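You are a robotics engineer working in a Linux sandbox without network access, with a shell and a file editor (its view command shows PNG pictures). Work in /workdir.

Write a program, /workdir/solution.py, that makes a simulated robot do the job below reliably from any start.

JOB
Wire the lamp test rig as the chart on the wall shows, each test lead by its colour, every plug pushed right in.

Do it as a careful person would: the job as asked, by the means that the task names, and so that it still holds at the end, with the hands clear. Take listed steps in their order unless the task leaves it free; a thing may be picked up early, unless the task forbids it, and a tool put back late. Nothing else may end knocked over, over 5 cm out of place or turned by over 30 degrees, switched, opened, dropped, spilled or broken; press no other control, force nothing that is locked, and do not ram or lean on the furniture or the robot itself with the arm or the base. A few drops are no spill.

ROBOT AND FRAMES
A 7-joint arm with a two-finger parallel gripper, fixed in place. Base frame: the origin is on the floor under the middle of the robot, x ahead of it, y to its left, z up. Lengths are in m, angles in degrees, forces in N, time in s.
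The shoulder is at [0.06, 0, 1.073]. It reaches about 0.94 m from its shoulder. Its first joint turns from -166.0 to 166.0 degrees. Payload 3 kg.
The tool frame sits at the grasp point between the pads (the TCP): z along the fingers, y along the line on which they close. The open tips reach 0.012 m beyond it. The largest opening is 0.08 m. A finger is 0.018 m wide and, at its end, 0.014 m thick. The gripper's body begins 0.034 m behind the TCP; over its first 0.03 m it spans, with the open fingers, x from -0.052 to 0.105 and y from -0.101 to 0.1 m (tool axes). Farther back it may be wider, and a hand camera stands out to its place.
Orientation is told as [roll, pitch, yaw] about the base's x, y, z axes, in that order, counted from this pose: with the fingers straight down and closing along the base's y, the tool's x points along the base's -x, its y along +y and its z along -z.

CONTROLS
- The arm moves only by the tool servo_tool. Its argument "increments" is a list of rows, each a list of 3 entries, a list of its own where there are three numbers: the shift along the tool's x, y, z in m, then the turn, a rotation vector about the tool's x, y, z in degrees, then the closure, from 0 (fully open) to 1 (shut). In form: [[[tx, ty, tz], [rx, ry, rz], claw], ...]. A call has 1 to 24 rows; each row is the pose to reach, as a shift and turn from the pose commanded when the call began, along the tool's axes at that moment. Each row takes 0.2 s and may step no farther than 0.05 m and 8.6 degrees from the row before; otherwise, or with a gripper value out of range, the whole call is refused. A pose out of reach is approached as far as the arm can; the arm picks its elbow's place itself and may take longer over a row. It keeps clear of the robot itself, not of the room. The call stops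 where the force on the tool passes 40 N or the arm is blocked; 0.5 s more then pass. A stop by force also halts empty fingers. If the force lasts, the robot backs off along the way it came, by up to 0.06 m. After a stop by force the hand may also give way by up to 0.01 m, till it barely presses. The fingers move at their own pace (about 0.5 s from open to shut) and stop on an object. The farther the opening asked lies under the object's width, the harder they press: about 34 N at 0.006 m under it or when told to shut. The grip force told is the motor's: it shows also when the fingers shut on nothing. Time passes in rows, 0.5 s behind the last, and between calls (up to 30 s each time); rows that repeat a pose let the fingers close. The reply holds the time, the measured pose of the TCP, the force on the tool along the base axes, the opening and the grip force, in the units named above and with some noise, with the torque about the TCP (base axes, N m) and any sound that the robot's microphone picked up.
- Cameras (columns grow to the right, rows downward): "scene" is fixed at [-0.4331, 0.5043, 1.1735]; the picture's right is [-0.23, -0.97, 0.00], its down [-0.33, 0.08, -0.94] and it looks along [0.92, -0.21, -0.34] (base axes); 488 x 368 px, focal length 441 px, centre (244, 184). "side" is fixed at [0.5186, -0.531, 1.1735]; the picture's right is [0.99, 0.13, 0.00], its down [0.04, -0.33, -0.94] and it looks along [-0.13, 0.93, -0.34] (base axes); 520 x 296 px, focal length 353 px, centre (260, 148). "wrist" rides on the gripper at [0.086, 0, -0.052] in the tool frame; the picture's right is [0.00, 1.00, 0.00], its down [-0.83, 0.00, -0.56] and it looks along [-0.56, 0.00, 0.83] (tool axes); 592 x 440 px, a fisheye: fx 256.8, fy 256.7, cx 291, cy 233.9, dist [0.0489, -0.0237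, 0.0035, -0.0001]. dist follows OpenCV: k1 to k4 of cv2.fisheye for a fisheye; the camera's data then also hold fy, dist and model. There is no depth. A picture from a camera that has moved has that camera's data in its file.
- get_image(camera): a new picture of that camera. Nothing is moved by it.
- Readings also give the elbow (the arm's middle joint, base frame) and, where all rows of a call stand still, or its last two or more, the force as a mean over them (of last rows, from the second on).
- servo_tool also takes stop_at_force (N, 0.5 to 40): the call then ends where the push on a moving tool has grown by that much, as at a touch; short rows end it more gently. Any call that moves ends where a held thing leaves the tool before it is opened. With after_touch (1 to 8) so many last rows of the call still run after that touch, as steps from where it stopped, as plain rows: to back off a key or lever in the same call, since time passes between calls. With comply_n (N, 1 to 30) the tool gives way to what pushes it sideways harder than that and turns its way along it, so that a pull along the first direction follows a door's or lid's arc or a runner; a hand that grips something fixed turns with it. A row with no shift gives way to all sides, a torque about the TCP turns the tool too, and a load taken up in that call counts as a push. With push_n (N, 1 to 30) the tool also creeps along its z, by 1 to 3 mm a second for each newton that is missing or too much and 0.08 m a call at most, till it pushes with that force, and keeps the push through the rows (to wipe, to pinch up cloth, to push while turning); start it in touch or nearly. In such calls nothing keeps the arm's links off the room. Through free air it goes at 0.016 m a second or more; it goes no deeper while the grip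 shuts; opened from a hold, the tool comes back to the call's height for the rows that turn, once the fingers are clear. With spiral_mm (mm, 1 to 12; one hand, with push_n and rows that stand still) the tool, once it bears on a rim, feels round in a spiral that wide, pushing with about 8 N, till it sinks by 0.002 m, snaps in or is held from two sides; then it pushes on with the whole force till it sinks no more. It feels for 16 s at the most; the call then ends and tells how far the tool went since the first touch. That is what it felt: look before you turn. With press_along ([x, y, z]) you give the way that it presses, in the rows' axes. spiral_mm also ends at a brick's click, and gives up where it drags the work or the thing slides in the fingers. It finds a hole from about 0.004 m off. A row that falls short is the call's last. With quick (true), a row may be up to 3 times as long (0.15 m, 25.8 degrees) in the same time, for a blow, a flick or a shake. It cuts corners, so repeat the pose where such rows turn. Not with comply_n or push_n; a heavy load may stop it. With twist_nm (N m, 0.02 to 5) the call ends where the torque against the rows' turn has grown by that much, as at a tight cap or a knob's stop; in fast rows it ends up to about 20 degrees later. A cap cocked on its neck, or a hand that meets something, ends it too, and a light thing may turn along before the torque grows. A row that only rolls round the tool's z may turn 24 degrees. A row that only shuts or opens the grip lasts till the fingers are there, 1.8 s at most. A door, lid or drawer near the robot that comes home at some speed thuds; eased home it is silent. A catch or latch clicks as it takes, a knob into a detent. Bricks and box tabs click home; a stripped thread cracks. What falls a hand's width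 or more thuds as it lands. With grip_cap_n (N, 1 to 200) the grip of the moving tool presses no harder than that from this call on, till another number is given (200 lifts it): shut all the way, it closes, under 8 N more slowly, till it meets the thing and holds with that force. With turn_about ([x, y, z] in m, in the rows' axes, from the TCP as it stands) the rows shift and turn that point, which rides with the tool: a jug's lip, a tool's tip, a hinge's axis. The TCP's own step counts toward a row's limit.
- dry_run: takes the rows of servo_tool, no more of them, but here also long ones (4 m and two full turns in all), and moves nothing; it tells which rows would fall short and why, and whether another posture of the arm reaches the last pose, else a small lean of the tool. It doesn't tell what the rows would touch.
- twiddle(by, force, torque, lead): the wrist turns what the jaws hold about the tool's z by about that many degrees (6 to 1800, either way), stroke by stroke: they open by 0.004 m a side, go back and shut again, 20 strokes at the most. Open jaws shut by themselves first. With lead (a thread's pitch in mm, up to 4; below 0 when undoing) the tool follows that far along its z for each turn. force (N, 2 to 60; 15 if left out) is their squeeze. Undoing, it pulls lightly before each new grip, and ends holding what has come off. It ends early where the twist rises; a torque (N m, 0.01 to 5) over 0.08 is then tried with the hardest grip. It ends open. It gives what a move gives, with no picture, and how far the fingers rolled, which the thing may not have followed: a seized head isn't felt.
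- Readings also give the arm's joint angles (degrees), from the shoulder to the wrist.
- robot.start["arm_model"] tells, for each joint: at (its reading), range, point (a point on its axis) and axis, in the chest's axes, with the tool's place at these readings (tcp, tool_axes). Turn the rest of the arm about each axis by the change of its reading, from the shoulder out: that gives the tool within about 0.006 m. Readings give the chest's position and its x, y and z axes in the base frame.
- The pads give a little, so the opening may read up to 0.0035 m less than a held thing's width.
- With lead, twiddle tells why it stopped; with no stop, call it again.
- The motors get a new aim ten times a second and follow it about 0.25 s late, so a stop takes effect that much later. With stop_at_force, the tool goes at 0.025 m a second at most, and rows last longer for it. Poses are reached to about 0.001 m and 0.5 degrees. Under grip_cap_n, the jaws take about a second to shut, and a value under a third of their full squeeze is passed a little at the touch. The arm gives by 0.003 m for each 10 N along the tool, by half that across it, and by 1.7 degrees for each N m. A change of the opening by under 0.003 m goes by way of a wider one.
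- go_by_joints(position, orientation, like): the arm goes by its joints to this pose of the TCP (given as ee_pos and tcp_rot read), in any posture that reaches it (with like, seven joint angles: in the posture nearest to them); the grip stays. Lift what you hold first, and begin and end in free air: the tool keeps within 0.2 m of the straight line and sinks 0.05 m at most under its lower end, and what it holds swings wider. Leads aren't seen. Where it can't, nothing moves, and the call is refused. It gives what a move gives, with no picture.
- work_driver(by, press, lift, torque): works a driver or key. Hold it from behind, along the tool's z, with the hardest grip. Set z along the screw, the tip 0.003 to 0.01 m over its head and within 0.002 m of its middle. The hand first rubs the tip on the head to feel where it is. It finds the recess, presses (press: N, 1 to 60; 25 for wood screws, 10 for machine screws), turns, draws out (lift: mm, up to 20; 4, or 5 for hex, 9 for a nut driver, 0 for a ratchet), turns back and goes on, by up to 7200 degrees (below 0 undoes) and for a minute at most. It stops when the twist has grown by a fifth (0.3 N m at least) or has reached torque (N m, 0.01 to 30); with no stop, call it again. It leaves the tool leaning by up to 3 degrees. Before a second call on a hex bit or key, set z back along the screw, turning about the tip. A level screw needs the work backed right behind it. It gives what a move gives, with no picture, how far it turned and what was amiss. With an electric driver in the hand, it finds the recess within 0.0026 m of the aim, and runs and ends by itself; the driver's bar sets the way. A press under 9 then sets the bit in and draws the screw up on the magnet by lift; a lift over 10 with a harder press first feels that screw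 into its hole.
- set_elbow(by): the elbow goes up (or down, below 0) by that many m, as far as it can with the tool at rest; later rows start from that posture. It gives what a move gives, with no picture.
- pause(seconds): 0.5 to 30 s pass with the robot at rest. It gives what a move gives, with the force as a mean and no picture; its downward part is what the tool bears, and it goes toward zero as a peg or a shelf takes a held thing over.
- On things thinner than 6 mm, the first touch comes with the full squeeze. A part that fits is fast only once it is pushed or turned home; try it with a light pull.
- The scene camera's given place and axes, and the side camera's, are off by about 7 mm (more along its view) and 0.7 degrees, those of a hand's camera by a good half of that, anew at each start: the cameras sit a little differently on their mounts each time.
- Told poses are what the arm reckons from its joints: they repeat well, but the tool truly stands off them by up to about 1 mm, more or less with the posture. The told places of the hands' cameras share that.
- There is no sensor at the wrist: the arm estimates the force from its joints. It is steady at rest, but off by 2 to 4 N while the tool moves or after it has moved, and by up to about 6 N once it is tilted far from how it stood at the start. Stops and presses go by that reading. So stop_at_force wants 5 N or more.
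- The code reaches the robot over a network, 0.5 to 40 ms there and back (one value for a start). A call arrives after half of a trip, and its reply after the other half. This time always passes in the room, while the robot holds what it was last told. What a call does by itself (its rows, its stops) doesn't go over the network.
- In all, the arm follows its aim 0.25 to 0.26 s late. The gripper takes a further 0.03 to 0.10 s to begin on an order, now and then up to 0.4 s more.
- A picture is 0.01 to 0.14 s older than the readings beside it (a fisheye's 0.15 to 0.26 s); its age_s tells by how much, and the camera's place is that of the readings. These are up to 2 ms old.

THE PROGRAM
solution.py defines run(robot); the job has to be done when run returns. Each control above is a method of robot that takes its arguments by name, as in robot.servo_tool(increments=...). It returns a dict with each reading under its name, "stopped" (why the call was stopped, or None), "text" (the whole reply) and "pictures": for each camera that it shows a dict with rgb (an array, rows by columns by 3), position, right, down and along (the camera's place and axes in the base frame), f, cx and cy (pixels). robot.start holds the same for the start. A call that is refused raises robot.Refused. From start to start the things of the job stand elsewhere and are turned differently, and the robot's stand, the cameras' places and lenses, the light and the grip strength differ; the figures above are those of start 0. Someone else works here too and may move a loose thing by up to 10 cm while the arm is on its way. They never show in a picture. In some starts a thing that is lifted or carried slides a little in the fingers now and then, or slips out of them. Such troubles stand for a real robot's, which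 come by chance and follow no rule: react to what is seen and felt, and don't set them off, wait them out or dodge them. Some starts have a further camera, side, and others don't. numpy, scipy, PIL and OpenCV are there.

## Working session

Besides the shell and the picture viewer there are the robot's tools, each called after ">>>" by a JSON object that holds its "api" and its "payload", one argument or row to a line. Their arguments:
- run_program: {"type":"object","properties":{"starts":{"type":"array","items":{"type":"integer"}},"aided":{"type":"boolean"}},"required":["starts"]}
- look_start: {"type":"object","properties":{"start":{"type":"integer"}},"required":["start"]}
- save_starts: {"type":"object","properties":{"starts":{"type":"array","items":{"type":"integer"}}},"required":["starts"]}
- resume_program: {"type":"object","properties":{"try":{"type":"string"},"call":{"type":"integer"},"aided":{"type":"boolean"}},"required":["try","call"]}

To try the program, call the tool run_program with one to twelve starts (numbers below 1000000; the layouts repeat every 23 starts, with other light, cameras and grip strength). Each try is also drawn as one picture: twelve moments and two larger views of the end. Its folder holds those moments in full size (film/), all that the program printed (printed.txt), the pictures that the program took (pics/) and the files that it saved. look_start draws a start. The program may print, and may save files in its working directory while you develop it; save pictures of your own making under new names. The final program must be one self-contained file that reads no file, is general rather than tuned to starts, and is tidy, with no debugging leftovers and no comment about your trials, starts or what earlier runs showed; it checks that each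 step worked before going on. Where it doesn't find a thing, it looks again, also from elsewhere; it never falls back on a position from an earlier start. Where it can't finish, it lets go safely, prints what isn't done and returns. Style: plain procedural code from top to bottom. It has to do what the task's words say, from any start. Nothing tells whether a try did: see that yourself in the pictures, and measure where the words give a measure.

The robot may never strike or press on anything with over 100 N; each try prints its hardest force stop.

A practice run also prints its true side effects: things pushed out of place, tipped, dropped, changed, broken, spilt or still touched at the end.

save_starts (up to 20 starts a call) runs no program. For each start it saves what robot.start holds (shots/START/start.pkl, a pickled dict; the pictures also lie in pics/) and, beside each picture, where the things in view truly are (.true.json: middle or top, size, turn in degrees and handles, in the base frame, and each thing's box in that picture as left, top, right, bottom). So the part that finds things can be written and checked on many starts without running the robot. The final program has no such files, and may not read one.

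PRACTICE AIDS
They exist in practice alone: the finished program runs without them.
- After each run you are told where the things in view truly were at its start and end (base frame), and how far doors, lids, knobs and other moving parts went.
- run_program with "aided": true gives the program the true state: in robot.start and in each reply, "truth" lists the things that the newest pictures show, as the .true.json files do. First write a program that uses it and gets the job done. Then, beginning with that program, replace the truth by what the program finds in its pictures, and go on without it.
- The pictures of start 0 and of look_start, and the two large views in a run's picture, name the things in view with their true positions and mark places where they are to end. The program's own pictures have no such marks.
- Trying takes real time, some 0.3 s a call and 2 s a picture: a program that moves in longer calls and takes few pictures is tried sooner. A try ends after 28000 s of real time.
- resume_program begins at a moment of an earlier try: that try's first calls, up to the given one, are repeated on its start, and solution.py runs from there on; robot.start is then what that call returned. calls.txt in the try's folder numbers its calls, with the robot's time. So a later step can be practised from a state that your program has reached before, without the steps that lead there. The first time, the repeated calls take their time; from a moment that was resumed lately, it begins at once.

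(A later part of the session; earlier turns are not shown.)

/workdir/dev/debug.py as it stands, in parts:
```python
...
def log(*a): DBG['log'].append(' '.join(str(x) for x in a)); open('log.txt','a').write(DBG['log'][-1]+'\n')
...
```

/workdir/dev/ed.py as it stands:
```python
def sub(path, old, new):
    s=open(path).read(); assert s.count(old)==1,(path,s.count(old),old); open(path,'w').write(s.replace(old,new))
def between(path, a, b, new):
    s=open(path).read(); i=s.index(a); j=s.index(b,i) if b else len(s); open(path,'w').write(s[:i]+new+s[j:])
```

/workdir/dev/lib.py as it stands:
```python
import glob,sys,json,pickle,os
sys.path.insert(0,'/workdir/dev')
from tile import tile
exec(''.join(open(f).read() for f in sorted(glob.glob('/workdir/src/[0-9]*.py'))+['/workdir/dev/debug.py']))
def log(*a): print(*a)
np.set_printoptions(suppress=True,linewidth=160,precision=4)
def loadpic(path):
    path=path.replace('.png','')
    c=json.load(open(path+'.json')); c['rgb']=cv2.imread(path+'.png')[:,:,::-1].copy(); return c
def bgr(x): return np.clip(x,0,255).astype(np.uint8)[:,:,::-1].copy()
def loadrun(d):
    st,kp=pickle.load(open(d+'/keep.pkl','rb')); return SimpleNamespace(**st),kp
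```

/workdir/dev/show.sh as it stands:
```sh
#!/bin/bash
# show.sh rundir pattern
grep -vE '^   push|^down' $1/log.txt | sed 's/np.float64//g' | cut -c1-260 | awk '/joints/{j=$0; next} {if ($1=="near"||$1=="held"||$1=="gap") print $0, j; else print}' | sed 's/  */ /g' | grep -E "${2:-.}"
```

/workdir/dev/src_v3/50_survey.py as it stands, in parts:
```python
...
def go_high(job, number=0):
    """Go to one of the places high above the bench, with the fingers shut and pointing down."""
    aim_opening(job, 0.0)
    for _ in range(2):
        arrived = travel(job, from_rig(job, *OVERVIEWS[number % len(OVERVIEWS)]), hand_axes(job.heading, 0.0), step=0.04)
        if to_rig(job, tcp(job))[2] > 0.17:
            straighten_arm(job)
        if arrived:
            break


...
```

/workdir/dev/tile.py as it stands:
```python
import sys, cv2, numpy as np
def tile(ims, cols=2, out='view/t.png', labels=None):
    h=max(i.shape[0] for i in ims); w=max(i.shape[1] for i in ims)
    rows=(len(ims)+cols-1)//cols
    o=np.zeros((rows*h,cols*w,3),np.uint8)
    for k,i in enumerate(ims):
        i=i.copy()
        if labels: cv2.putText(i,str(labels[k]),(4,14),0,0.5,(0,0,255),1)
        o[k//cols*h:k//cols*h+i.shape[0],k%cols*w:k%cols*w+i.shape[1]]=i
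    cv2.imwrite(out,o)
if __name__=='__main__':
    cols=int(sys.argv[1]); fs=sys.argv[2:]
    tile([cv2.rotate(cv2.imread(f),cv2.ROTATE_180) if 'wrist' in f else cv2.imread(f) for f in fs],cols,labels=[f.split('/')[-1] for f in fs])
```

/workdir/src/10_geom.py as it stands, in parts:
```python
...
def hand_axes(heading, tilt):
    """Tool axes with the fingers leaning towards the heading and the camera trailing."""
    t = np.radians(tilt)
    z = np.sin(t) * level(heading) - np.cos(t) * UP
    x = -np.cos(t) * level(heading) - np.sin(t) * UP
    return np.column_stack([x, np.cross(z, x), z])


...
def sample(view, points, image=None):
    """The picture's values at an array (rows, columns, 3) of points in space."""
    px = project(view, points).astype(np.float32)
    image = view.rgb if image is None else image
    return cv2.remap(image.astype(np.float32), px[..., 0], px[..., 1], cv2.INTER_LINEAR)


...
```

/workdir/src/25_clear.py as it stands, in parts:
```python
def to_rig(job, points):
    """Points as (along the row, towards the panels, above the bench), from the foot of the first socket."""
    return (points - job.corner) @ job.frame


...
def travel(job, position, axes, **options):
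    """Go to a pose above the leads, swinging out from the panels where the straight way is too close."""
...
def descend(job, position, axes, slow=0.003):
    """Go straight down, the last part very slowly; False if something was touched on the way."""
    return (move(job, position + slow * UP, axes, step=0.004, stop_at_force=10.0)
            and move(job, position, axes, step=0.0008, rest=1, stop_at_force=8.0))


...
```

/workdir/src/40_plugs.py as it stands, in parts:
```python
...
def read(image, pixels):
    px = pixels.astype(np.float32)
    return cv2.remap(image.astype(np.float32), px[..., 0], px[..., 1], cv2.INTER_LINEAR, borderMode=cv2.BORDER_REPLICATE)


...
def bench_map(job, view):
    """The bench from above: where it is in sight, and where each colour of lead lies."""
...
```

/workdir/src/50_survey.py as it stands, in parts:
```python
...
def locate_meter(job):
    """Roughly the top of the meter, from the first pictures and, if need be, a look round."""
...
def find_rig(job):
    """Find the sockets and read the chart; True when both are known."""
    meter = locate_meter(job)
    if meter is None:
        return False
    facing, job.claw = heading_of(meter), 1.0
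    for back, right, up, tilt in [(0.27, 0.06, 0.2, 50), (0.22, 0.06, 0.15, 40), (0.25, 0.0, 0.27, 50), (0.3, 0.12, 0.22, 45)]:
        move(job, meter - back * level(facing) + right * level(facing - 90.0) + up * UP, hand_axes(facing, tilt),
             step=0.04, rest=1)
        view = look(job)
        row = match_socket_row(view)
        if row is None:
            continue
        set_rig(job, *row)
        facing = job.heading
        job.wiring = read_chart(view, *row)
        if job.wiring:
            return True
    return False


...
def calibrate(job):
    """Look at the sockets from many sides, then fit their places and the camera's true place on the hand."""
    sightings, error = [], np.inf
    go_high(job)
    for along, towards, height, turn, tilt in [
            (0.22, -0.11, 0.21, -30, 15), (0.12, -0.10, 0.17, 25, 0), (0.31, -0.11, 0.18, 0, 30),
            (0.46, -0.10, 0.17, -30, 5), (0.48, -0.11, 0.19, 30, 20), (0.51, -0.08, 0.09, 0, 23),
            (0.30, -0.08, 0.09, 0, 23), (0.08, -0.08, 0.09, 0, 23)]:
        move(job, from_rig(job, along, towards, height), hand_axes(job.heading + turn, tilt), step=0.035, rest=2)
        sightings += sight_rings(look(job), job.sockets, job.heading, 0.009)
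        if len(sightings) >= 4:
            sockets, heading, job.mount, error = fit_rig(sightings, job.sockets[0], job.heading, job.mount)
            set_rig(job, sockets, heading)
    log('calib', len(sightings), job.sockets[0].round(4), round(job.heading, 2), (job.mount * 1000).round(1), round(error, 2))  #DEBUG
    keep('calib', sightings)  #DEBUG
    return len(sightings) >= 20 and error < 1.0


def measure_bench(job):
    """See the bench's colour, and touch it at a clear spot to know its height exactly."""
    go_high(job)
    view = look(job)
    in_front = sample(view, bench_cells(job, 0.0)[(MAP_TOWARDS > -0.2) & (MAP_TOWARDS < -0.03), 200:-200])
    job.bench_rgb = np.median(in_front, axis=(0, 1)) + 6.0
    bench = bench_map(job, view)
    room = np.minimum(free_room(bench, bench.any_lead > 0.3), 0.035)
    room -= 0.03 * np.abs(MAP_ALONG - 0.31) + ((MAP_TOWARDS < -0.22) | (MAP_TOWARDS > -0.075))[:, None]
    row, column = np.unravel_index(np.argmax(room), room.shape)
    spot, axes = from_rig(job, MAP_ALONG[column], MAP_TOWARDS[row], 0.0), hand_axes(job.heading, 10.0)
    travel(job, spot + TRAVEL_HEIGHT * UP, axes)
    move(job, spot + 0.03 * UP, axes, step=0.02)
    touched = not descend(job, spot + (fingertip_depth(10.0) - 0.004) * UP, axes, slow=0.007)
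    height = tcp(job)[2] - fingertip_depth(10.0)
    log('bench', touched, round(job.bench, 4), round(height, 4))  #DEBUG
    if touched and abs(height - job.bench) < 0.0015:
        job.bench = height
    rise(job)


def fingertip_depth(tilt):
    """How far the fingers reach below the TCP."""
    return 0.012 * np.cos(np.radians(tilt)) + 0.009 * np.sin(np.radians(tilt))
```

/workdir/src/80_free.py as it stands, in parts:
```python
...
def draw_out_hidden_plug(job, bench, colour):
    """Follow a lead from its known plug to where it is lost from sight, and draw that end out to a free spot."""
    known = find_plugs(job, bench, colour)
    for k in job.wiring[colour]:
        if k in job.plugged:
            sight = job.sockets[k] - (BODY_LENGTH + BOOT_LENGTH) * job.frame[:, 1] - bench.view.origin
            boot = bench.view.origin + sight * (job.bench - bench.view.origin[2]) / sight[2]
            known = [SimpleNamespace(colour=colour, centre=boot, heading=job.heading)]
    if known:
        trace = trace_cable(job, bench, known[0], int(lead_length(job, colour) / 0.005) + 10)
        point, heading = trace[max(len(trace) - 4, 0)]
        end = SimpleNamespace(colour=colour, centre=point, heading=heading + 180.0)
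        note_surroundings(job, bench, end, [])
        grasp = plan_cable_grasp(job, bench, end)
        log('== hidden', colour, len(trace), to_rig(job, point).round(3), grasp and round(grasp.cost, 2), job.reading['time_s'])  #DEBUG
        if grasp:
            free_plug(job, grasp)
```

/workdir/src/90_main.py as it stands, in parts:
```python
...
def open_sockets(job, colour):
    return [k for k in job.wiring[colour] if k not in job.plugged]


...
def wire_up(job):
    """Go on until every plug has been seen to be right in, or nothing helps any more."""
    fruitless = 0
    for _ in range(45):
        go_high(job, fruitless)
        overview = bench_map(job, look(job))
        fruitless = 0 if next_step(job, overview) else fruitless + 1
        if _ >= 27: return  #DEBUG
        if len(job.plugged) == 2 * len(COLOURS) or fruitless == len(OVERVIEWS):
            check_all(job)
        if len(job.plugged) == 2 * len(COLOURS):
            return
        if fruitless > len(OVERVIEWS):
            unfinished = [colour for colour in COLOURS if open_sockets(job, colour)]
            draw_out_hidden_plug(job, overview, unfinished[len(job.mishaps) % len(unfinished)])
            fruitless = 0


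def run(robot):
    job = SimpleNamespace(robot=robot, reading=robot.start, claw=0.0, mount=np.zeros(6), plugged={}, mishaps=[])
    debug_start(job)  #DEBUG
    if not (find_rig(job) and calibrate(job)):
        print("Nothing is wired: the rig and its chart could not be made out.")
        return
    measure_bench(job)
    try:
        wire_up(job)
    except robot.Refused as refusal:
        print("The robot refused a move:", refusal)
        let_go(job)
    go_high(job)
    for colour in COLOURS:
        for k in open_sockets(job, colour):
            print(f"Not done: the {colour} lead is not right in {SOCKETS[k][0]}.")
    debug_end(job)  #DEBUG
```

```bash
cd /workdir && cp -r src dev/src_v4 && python3 - <<'E'
exec(open('dev/ed.py').read())
sub('src/50_survey.py','''    touched = not descend(job, spot + (fingertip_depth(10.0) - 0.004) * UP, axes, slow=0.007)
    height = tcp(job)[2] - fingertip_depth(10.0)
    log('bench', touched, round(job.bench, 4), round(height, 4))  #DEBUG
    if touched and abs(height - job.bench) < 0.0015:
''','''    descend(job, spot + (fingertip_depth(10.0) - 0.004) * UP, axes, slow=0.007)
    height = tcp(job)[2] - fingertip_depth(10.0)
    log('bench', round(job.bench, 4), round(height, 4))  #DEBUG
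    if -0.003 < height - job.bench < 0.002:
''')
sub('src/50_survey.py','return len(sightings) >= 20 and error < 1.0','return len(sightings) >= 20 and error < 1.5')
sub('src/90_main.py','''    if not (find_rig(job) and calibrate(job)):
''','''    if not any(find_rig(job) and calibrate(job) for _ in range(2)):
''')
E
cat > dev/hook_hide.py <<'E'

_find_plugs = find_plugs
HID = {}
def find_plugs(job, bench, colour, near=None):
    r = _find_plugs(job, bench, colour, near)
    want = 'yellow' if job.sockets[0][1] > 0.62 else 'blue'
    if colour == want:
        if 'p' not in HID and r:
            HID['p'] = max(r[:2], key=lambda p: to_rig(job, p.centre)[0]).centre.copy()
        r = [p for p in r if np.linalg.norm(p.centre - HID['p']) > 0.022]
    return r
E
sed -i 's/if _ >= 27: return  #DEBUG/if _ >= 30: return  #DEBUG/' src/90_main.py
./build.sh dev/hook_hide.py; grep -n "def find_plugs" solution.py
```

```text
596:def find_plugs(job, bench, colour, near=None):
1286:def find_plugs(job, bench, colour, near=None):
```

>>> {"api": "run_program", "payload": {
  "starts": [0,2],
  "aided": true
}}

```text
start 0: the program ran to its end; ended at 671 s after 525 calls; force stops 1, the hardest at 40 N; side effects: none; picture: runs/019_start0/film.png
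truly, at the start (base frame, m): red test lead middle [0.136, 0.529, 0.742]; red test plug middle [0.234, 0.603, 0.746], turned -77.0 degrees; red test plug middle [0.256, 0.505, 0.746], turned -77.0 degrees; black test lead middle [0.308, 0.335, 0.743]; black test plug middle [0.314, 0.498, 0.746], turned -45.0 degrees; black test plug middle [0.433, 0.377, 0.746], turned -45.0 degrees; yellow test lead middle [0.356, 0.168, 0.742]; yellow test plug middle [0.354, 0.29, 0.747], turned -23.0 degrees; yellow test plug middle [0.446, 0.251, 0.746], turned -23.0 degrees; blue test lead middle [0.457, 0.042, 0.741]; blue test plug middle [0.541, 0.13, 0.746], turned -68.0 degrees; blue test plug middle [0.579, 0.038, 0.746], turned -68.0 degrees
truly, at the end (base frame, m): red test lead middle [0.28, 0.46, 0.763]; red test plug middle [0.295, 0.592, 0.788], turned -46.0 degrees; red test plug middle [0.41, 0.477, 0.788], turned -45.0 degrees; black test lead middle [0.379, 0.371, 0.763]; black test plug middle [0.337, 0.549, 0.788], turned -45.0 degrees; black test plug middle [0.548, 0.339, 0.788], turned -45.0 degrees; yellow test lead middle [0.46, 0.276, 0.764]; yellow test plug middle [0.484, 0.403, 0.788], turned -45.0 degrees; yellow test plug middle [0.585, 0.302, 0.788], turned -45.0 degrees; blue test lead middle [0.509, 0.149, 0.758]; blue test plug middle [0.622, 0.265, 0.788], turned -45.0 degrees; blue test plug middle [0.582, 0.034, 0.746], turned -110.0 degrees
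Not done: the blue lead is not right in LUX IN.
plugged 7 picks 7 frees 1 helds 7 gaps 32 short 12 outcomes phhhhhh

start 2: the program ran to its end; ended at 667 s after 487 calls; force stops 0; side effects: none; picture: runs/019_start2/film.png
truly, at the start (base frame, m): red test lead middle [0.261, 0.446, 0.742]; red test plug middle [0.32, 0.553, 0.746], turned -53.0 degrees; red test plug middle [0.38, 0.473, 0.746], turned -53.0 degrees; black test lead middle [0.405, 0.232, 0.742]; black test plug middle [0.414, 0.38, 0.746], turned -38.0 degrees; black test plug middle [0.547, 0.275, 0.746], turned -38.0 degrees; yellow test lead middle [0.573, 0.08, 0.742]; yellow test plug middle [0.554, 0.201, 0.746], turned -15.0 degrees; yellow test plug middle [0.651, 0.175, 0.746], turned -15.0 degrees; blue test lead middle [0.595, -0.058, 0.735]; blue test plug middle [0.604, 0.064, 0.747], turned -28.0 degrees; blue test plug middle [0.69, 0.016, 0.746], turned -29.0 degrees
truly, at the end (base frame, m): red test lead middle [0.386, 0.424, 0.763]; red test plug middle [0.401, 0.556, 0.788], turned -45.0 degrees; red test plug middle [0.516, 0.441, 0.788], turned -45.0 degrees; black test lead middle [0.482, 0.34, 0.76]; black test plug middle [0.443, 0.514, 0.788], turned -45.0 degrees; black test plug middle [0.654, 0.303, 0.788], turned -45.0 degrees; yellow test lead middle [0.565, 0.243, 0.763]; yellow test plug middle [0.59, 0.368, 0.788], turned -45.0 degrees; yellow test plug middle [0.691, 0.266, 0.788], turned -45.0 degrees; blue test lead middle [0.686, 0.119, 0.764]; blue test plug middle [0.728, 0.23, 0.788], turned -45.0 degrees; blue test plug middle [0.798, 0.159, 0.788], turned -44.0 degrees
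plugged 8 picks 8 frees 2 helds 8 gaps 26 short 0 outcomes hphhhphh
```

```bash
cd /workdir && dev/show.sh runs/019_start0 'STOP|bench' ; dev/show.sh runs/019_start0 '==|free|loose|shut|SHORT|STOP' | cut -c1-200 | tail -48; echo; dev/show.sh runs/019_start2 '==|free|STOP' | cut -c1-200
```

```text
 STOP stopped in row 6: the force on the tool passed its limit at 40 N (the [ 0.31 -0.197 0.014]
bench 0.7395 0.7406
== next blue LAMP SENSOR 0.0 297.4
shut 0.0113 33.8 -0.0004
loose red(-0.038,-0.055,43,0.82) yellow(0.234,-0.190,74,0.83)
== next yellow METER COM 0.0 349.8
shut 0.011 34.2 -0.0004
 SHORT [(0.057), (15.805)] [0.4634, 0.3829, 0.8644] [-0.2, -15.8, 44.7] [27.7, 35.9, 23.3, 99.9, 154.1, -32.9, -159.4] ['out of reach, approached as far as the arm can: row 2 (row 2: joint 6 at its en
 SHORT [(0.055), (15.807)] [0.4643, 0.3831, 0.8664] [-0.1, -15.8, 44.6] [33.0, 34.9, 15.4, 98.8, 163.4, -32.3, -167.2] ['out of reach, approached as far as the arm can: row 1 (row 1: joint 5, 6 at its
 SHORT [(0.156), (15.807)] [0.4621, 0.3796, 0.8692] [-0.1, -15.8, 44.6] [32.5, 34.1, 15.7, 99.8, 163.4, -32.2, -167.3] ['out of reach, approached as far as the arm can: row 1 (row 1: joint 5, 6 at its
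 SHORT [(0.151), (15.405)] [0.4602, 0.3758, 0.8725] [-0.4, -15.4, 45.2] [32.0, 33.5, 16.1, 100.4, 163.3, -32.7, -167.8] ['out of reach, approached as far as the arm can: row 1 (row 1: joint 5, 6 at it
 SHORT [(0.142), (15.405)] [0.4579, 0.3694, 0.8782] [-0.4, -15.4, 45.2] [31.1, 32.0, 16.7, 102.1, 163.4, -32.6, -168.1] ['out of reach, approached as far as the arm can: row 1 (row 1: joint 5, 6 at it
 SHORT [(0.138), (15.405)] [0.4557, 0.3662, 0.8811] [-0.4, -15.4, 45.2] [30.7, 31.1, 17.0, 103.0, 163.5, -32.5, -168.2] ['out of reach, approached as far as the arm can: row 1 (row 1: joint 5, 6 at it
 SHORT [(0.134), (15.202)] [0.4541, 0.3628, 0.883] [-0.1, -15.2, 44.8] [30.0, 30.6, 17.4, 103.5, 163.9, -32.6, -168.3] ['out of reach, approached as far as the arm can: row 1 (row 1: joint 5, 6 at its
 SHORT [(0.129), (15.302)] [0.4531, 0.3595, 0.8861] [-0.1, -15.3, 44.8] [29.4, 29.9, 17.7, 104.4, 164.0, -32.5, -168.6] ['out of reach, approached as far as the arm can: row 1 (row 1: joint 5, 6 at it
 SHORT [(0.126), (15.202)] [0.4514, 0.3564, 0.888] [-0.1, -15.2, 44.8] [29.1, 29.2, 17.9, 105.1, 164.2, -32.5, -168.8] ['out of reach, approached as far as the arm can: row 1 (row 1: joint 5, 6 at its
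 SHORT [(0.122), (15.204)] [0.4496, 0.3537, 0.8899] [-0.1, -15.2, 44.7] [28.7, 28.6, 18.2, 105.8, 164.3, -32.4, -168.9] ['out of reach, approached as far as the arm can: row 1 (row 1: joint 5, 6 at it
loose red(-0.037,-0.055,43,0.83)
== free red 0.53 None 419.9
free [ 0.001 -0.1 0.015] [ 0.041 -0.192 0.015] 0.062 0.0 0.49
shut 0.0024 33.9 0.0002
loose red(0.011,-0.139,46,0.80)
== next red SUPPLY + 0.0 450.8
shut 0.011 34.0 -0.0004
loose 
loose 
loose 
loose 
loose 
loose 
== hidden blue 1 [ 0.49 -0.039 0.001] None 541.0
loose 
loose 
loose 
loose 
loose 
loose 
== hidden blue 1 [ 0.49 -0.039 0.001] None 593.2
loose 
loose 
loose 
loose 
loose 
loose 
== hidden blue 1 [ 0.49 -0.039 0.001] None 643.8
loose 
loose 
loose 
loose 
loose 

 STOP stopped in row 9: the force on the tool changed by as much as was aske [ 0.335 -0.076 0.014]
== next black LAMP - 0.0 63.3
== next black SUPPLY - 0.0 112.8
== next yellow METER COM 0.0 179.5
== next yellow LAMP + 0.0 231.2
== next red METER A 0.0 280.8
== free red 0.53 None 334.6
free [ 0. -0.117 0.014] [ 0.041 -0.192 0.014] 0.062 0.0 0.48
== free blue 0.04 2.5 365.0
free [ 0.394 -0.208 0.014] [ 0.395 -0.252 0.014] 0.032 0.0 0.24
== next red SUPPLY + 0.0 392.0
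== next blue LAMP SENSOR 0.0 460.7
== hidden blue 75 [ 0.58 -0.192 0. ] 0.04 563.0
free [ 0.551 -0.205 0.014] [ 0.503 -0.252 0.014] 0.032 0.0 0.7
== next blue LUX IN 0.0 592.8
```

```bash
cd /workdir && cat > dev/hid.py <<'E'
exec(open('/workdir/dev/lib.py').read())
job,K=loadrun(sys.argv[1])
ov=[k for k in K if k[0]=='over']
idx=[i for i,k in enumerate(ov) if not k[3]]
k=ov[idx[5]]
b=bench_map(job,k[1])
img=bgr(sample(k[1],b.cells))[::-1].copy()
m=bgr(np.dstack([b.leads['blue']*255]*3))[::-1].copy()
cv2.imwrite('view/t.png',np.vstack([img,m]))
E
python3 dev/hid.py runs/019_start0; ls -d runs/01[5-7]*start{0,23,46} 2>/dev/null; grep -h -m1 'STOP' runs/01[2-7]*start{0,23,46}/log.txt; sed -n 33,42p runs/019_start0/calls.txt
```

```text
runs/017_start46
   STOP stopped in row 6: the force on the tool changed by as much as was aske [ 0.31  -0.195  0.013]
   STOP stopped in row 6: the force on the tool changed by as much as was aske [ 0.31  -0.196  0.014]
   STOP stopped in row 10: the force on the tool passed its limit at 40 N (the [ 0.31  -0.192  0.012]
33 47.7 s get_image
34 50.6 s servo_tool
35 51.4 s set_elbow
36 52.8 s pause
37 52.8 s get_image
38 54.9 s servo_tool
39 56.8 s servo_tool
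40 58.1 s servo_tool
41 59.8 s servo_tool
42 61.3 s servo_toolgrep: runs/01[2-7]*start23/log.txt: No such file or directory
```

View /workdir/view/t.png

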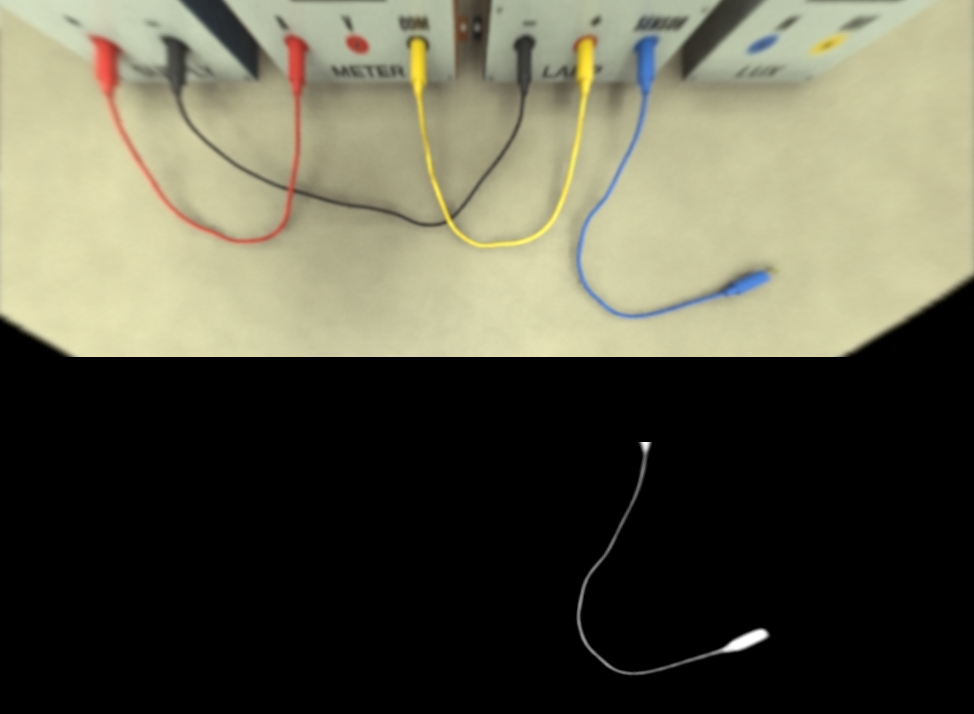

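```bash
cd /workdir && python3 - <<'E'
exec(open('dev/ed.py').read())
sub('src/80_free.py','''            sight = job.sockets[k] - (BODY_LENGTH + BOOT_LENGTH) * job.frame[:, 1] - bench.view.origin
            boot = bench.view.origin + sight * (job.bench - bench.view.origin[2]) / sight[2]
            known = [SimpleNamespace(colour=colour, centre=boot, heading=job.heading)]
''','''            sight = job.sockets[k] - 0.5 * BODY_LENGTH * job.frame[:, 1] - bench.view.origin
            on_map = bench.view.origin + sight * (job.bench - bench.view.origin[2]) / sight[2]
            known = [SimpleNamespace(colour=colour, centre=on_map, heading=job.heading)]
''')
E
cat > dev/hid2.py <<'E'
exec(open('/workdir/dev/lib.py').read())
def free_plug(job,g): print('  free', to_rig(job,g.position).round(3), to_rig(job,g.end.position).round(3))
_f=find_plugs
for d in sys.argv[1:]:
    job,K=loadrun(d)
    ov=[k for k in K if k[0]=='over']
    for k in ov:
        job.plugged=k[2]; job.mishaps=k[4]
        b=bench_map(job,k[1])
        for c in COLOURS:
            if len(open_sockets(job,c))==1:
                t=[p for p,_ in k[3] if p.colour==c]
                print(d[-10:],'true',[to_rig(job,p.centre).round(3)[:2] for p in t],end=' ')
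                draw_out_hidden_plug(job,b,c)
E
python3 dev/hid2.py runs/019_start0 runs/017_start4[567] 2>&1 | cut -c1-150 | uniq | head -90
cat > solution.py <<'E'
def run(robot):
    print(robot.start["ee_pos"], robot.start["joint angles"], robot.start["contact_force"])
    import numpy as np
    c, s = np.cos(np.radians(10)), np.sin(np.radians(10))
    for n in range(10):
        r = robot.servo_tool(increments=[[[0.0008 * s, 0, 0.0008 * c], [0, 0, 0], 1.0]])
        print(r["ee_pos"], r["contact_force"], r["stopped"])
        if r["stopped"]:
            break
E
```

```text
019_start0 true [array([ 0.252, -0.07 ])] == hidden black 67 [ 0.231 -0.222  0.001] None 670.5
019_start0 true [array([ 0.251, -0.071])] == hidden black 88 [ 0.252 -0.125  0.001] 0.04 670.5
  free [ 0.255 -0.157  0.015] [ 0.287 -0.18   0.015]
019_start0 true [array([ 0.235, -0.192])] == hidden yellow 75 [ 0.265 -0.202  0.001] 0.04 670.5
  free [ 0.295 -0.211  0.015] [ 0.329 -0.252  0.015]
019_start0 true [array([ 0.233, -0.19 ])] == hidden yellow 75 [ 0.266 -0.199  0.001] 0.04 670.5
  free [ 0.297 -0.207  0.015] [ 0.311 -0.24   0.015]
019_start0 true [array([-0.038, -0.055])] == hidden red 75 [-0.023 -0.072  0.001] 0.28 670.5
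  free [ 0.017 -0.119  0.015] [ 0.041 -0.192  0.015]
019_start0 true [array([ 0.233, -0.19 ])] == hidden yellow 75 [ 0.266 -0.199  0.001] 0.04 670.5
  free [ 0.297 -0.207  0.015] [ 0.311 -0.24   0.015]
019_start0 true [array([-0.038, -0.055])] == hidden red 75 [-0.023 -0.072  0.001] 0.28 670.5
  free [ 0.017 -0.119  0.015] [ 0.041 -0.192  0.015]
019_start0 true [array([ 0.235, -0.191])] == hidden yellow 35 [ 0.432 -0.16   0.001] 1.2 670.5
  free [ 0.432 -0.11   0.015] [ 0.281 -0.18   0.015]
019_start0 true [] == hidden blue 75 [ 0.555 -0.216  0.001] 0.04 670.5
  free [ 0.524 -0.226  0.015] [ 0.497 -0.252  0.015]
019_start0 true [array([-0.04 , -0.053])] == hidden red 75 [-0.022 -0.072  0.001] 0.28 670.5
  free [ 0.017 -0.119  0.015] [ 0.041 -0.192  0.015]
019_start0 true [] == hidden blue 75 [ 0.555 -0.216  0.001] 0.04 670.5
  free [ 0.525 -0.226  0.015] [ 0.491 -0.252  0.015]
019_start0 true [array([ 0.01, -0.14])] == hidden red 75 [ 0.035 -0.161  0.001] 0.04 670.5
  free [ 0.06  -0.18   0.015] [ 0.071 -0.228  0.015]
019_start0 true [] == hidden blue 75 [ 0.556 -0.216  0.001] 0.04 670.5
  free [ 0.525 -0.225  0.015] [ 0.491 -0.252  0.015]
019_start0 true [] == hidden blue 75 [ 0.556 -0.216  0.001] 0.04 670.5
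  free [ 0.525 -0.225  0.015] [ 0.491 -0.252  0.015]
019_start0 true [] == hidden blue 2 [ 0.549 -0.005  0.001] None 670.5
019_start0 true [] == hidden blue 75 [ 0.558 -0.216  0.001] 0.04 670.5
  free [ 0.528 -0.225  0.015] [ 0.497 -0.228  0.015]
019_start0 true [] == hidden blue 75 [ 0.555 -0.216  0.001] 0.04 670.5
  free [ 0.525 -0.224  0.015] [ 0.473 -0.234  0.015]
019_start0 true [] == hidden blue 1 [0.49  0.009 0.001] None 670.5
019_start0 true [] == hidden blue 75 [ 0.555 -0.216  0.001] 0.04 670.5
  free [ 0.525 -0.225  0.015] [ 0.497 -0.252  0.015]
019_start0 true [] == hidden blue 75 [ 0.556 -0.216  0.001] 0.04 670.5
  free [ 0.525 -0.225  0.015] [ 0.491 -0.252  0.015]
019_start0 true [] == hidden blue 3 [ 0.549 -0.004  0.001] None 670.5
019_start0 true [] == hidden blue 75 [ 0.559 -0.215  0.001] 0.04 670.5
  free [ 0.528 -0.225  0.015] [ 0.497 -0.228  0.015]
019_start0 true [] == hidden blue 75 [ 0.555 -0.216  0.001] 0.04 670.5
  free [ 0.524 -0.224  0.015] [ 0.473 -0.24   0.015]
019_start0 true [] == hidden blue 1 [0.49  0.009 0.001] None 670.5
019_start0 true [] == hidden blue 75 [ 0.556 -0.216  0.001] 0.04 670.5
  free [ 0.525 -0.225  0.015] [ 0.491 -0.252  0.015]
019_start0 true [] == hidden blue 75 [ 0.556 -0.216  0.001] 0.04 670.5
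  free [ 0.525 -0.226  0.015] [ 0.491 -0.252  0.015]
019_start0 true [] == hidden blue 3 [ 0.549 -0.004  0.001] None 670.5
019_start0 true [] == hidden blue 75 [ 0.559 -0.215  0.001] 0.04 670.5
  free [ 0.529 -0.225  0.015] [ 0.485 -0.228  0.015]
019_start0 true [] == hidden blue 75 [ 0.554 -0.216  0.001] 0.04 670.5
  free [ 0.524 -0.224  0.015] [ 0.473 -0.234  0.015]
019_start0 true [] == hidden blue 1 [0.49  0.009 0.001] None 670.5
019_start0 true [] == hidden blue 75 [ 0.555 -0.216  0.001] 0.04 670.5
  free [ 0.525 -0.226  0.015] [ 0.491 -0.252  0.015]
019_start0 true [] == hidden blue 75 [ 0.556 -0.216  0.001] 0.04 670.5
  free [ 0.525 -0.225  0.015] [ 0.491 -0.252  0.015]
019_start0 true [] == hidden blue 2 [ 0.549 -0.005  0.001] None 670.5
019_start0 true [] == hidden blue 75 [ 0.559 -0.215  0.001] 0.04 670.5
  free [ 0.528 -0.225  0.015] [ 0.497 -0.228  0.015]
019_start0 true [] == hidden blue 75 [ 0.554 -0.216  0.001] 0.04 670.5
  free [ 0.524 -0.224  0.015] [ 0.473 -0.234  0.015]
019_start0 true [] == hidden blue 1 [0.49  0.009 0.001] None 670.5
17_start45 true [array([ 0.445, -0.071])] == hidden blue 75 [ 0.454 -0.113  0.   ] 0.04 557.0
  free [ 0.461 -0.145  0.014] [ 0.461 -0.174  0.014]
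17_start45 true [array([-0.031, -0.068])] == hidden red 75 [-0.015 -0.085  0.   ] 0.04 557.0
  free [ 0.007 -0.108  0.014] [ 0.017 -0.174  0.014]
17_start45 true [array([ 0.246, -0.132])] == hidden yellow 75 [ 0.262 -0.165  0.   ] 0.28 557.0
  free [ 0.304 -0.21   0.014] [ 0.425 -0.234  0.014]
17_start45 true [array([ 0.164, -0.061])] == hidden black 88 [ 0.169 -0.098  0.   ] 0.04 557.0
  free [ 0.175 -0.129  0.014] [ 0.185 -0.198  0.014]
17_start45 true [array([ 0.246, -0.131])] == hidden yellow 75 [ 0.274 -0.153  0.   ] 0.61 557.0
  free [ 0.331 -0.196  0.014] [ 0.467 -0.216  0.014]
17_start45 true [array([ 0.161, -0.06 ])] == hidden black 88 [ 0.168 -0.098  0.   ] 0.04 557.0
  free [ 0.174 -0.129  0.014] [ 0.185 -0.198  0.014]
17_start45 true [array([ 0.216, -0.14 ])] == hidden black 88 [ 0.236 -0.165  0.   ] 0.04 557.0
  free [ 0.254 -0.191  0.014] [ 0.257 -0.222  0.014]
17_start46 true [array([ 0.253, -0.071])] == hidden black 88 [ 0.257 -0.133  0.   ] 0.29 569.1
  free [ 0.259 -0.165  0.014] [ 0.287 -0.192  0.014]
17_start46 true [array([ 0.252, -0.072])] == hidden black 88 [ 0.257 -0.133  0.   ] 0.29 569.1
  free [ 0.26  -0.165  0.014] [ 0.287 -0.192  0.014]
17_start46 true [array([ 0.243, -0.19 ])] == hidden yellow 75 [ 0.264 -0.22   0.   ] 0.04 569.1
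  free [ 0.291 -0.236  0.014] [ 0.335 -0.252  0.014]
17_start46 true [array([ 0.238, -0.186])] == hidden yellow 75 [ 0.274 -0.192  0.   ] 0.04 569.1
  free [ 0.305 -0.2    0.014] [ 0.311 -0.24   0.014]
17_start46 true [array([-0.038, -0.054])] == hidden red 75 [-0.021 -0.073  0.   ] 0.28 569.1
  free [ 0.019 -0.121  0.014] [ 0.041 -0.192  0.014]
17_start46 true [array([ 0.237, -0.186])] == hidden yellow 75 [ 0.274 -0.192  0.   ] 0.04 569.1
  free [ 0.305 -0.2    0.014] [ 0.311 -0.24   0.014]
17_start46 true [array([-0.038, -0.054])] == hidden red 75 [-0.021 -0.073  0.   ] 0.28 569.1
```

>>> {"api": "resume_program", "payload": {
  "try": "019_start0",
  "call": 40,
  "aided": true
}}

```text
start 0: the program ran to its end; ended at 65 s after 10 calls; force stops 0; side effects: none; picture: runs/020_start0/film.png
truly, at the start (base frame, m): red test lead middle [0.136, 0.529, 0.742]; red test plug middle [0.234, 0.603, 0.746], turned -77.0 degrees; red test plug middle [0.256, 0.505, 0.746], turned -77.0 degrees; black test lead middle [0.308, 0.335, 0.743]; black test plug middle [0.314, 0.498, 0.746], turned -45.0 degrees; black test plug middle [0.433, 0.377, 0.746], turned -45.0 degrees; yellow test lead middle [0.356, 0.168, 0.742]; yellow test plug middle [0.354, 0.29, 0.747], turned -23.0 degrees; yellow test plug middle [0.446, 0.251, 0.746], turned -23.0 degrees; blue test lead middle [0.457, 0.042, 0.741]; blue test plug middle [0.541, 0.13, 0.746], turned -68.0 degrees; blue test plug middle [0.579, 0.038, 0.746], turned -68.0 degrees
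truly, at the end (base frame, m): red test lead middle [0.136, 0.529, 0.742]; red test plug middle [0.234, 0.603, 0.746], turned -77.0 degrees; red test plug middle [0.256, 0.505, 0.746], turned -77.0 degrees; black test lead middle [0.308, 0.335, 0.743]; black test plug middle [0.314, 0.498, 0.746], turned -45.0 degrees; black test plug middle [0.433, 0.377, 0.746], turned -45.0 degrees; yellow test lead middle [0.356, 0.168, 0.742]; yellow test plug middle [0.354, 0.29, 0.747], turned -23.0 degrees; yellow test plug middle [0.446, 0.251, 0.746], turned -23.0 degrees; blue test lead middle [0.457, 0.042, 0.741]; blue test plug middle [0.541, 0.13, 0.746], turned -68.0 degrees; blue test plug middle [0.579, 0.038, 0.746], turned -68.0 degrees
[0.3808, 0.2399, 0.7563] [57.7, 25.5, -7.5, 144.8, 93.0, 2.1, -86.8] [0.0, 1.3, 0.9]
[0.3809, 0.2404, 0.7554] [0.2, 0.7, 0.9] None
[0.3807, 0.2402, 0.7543] [0.1, 1.1, 0.8] None
[0.3805, 0.24, 0.7536] [-0.3, 1.2, 1.9] None
[0.3805, 0.24, 0.7536] [-0.2, 1.2, 1.7] None
[0.3805, 0.24, 0.7536] [-2.4, 1.7, 7.9] None
[0.3805, 0.24, 0.7536] [-2.3, 2.1, 7.8] None
[0.3805, 0.24, 0.7536] [-2.3, 2.0, 10.8] None
[0.3805, 0.24, 0.7536] [-2.5, 2.3, 14.0] None
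[0.3805, 0.24, 0.7536] [-2.6, 2.2, 17.1] None
[0.3805, 0.24, 0.7536] [-3.5, 2.2, 21.2] None
```

```bash
cd /workdir && python3 - <<'E'
exec(open('dev/ed.py').read())
sub('src/50_survey.py','''hand_axes(job.heading, 10.0)
    travel(job, spot''','''hand_axes(job.heading, 0.0)
    travel(job, spot''')
sub('src/50_survey.py','(fingertip_depth(10.0) - 0.004)','(fingertip_depth(0.0) - 0.004)')
sub('src/50_survey.py','tcp(job)[2] - fingertip_depth(10.0)','tcp(job)[2] - fingertip_depth(0.0)')
sub('src/50_survey.py','''    meter = locate_meter(job)
''','''    job.mount = np.zeros(6)
    meter = locate_meter(job)
''')
sub('src/90_main.py','claw=0.0, mount=np.zeros(6), plugged','claw=0.0, plugged')
E
./build.sh && cat > dev/check.py <<'E'
"""check end truth lines pasted in a file: prints a verdict per start"""
import re,sys,numpy as np
want={'red':[0,0.163],'black':[0.06,0.358],'yellow':[0.267,0.410],'blue':[0.462,0.562]}
for line in open(sys.argv[1]):
    if 'at the end' not in line: continue
    P=[(c,float(x),float(y),float(z),float(t)) for c,x,y,z,t in re.findall(r'(\w+) test plug middle \[([-\d.]+), ([-\d.]+), ([-\d.]+)\], turned ([-\d.]+)',line)]
    a=np.array([(p[1]-p[2])/2**.5 for p in P]); d=np.array([(p[1]+p[2])/2**.5 for p in P])
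    print(len(P),'along err',max(abs(np.sort([x-a.min() for x,p in zip(a,P) if p[0]==c])-want[c]).max() for c in want).round(4),'depth',d.min().round(4),d.max().round(4),'z',min(p[3] for p in P),max(p[3] for p in P))
E
ls runs/019_start2
```

```text
calls.txt
film
film.png
keep.pkl
log.txt
pics
printed.txt
solution.py
```

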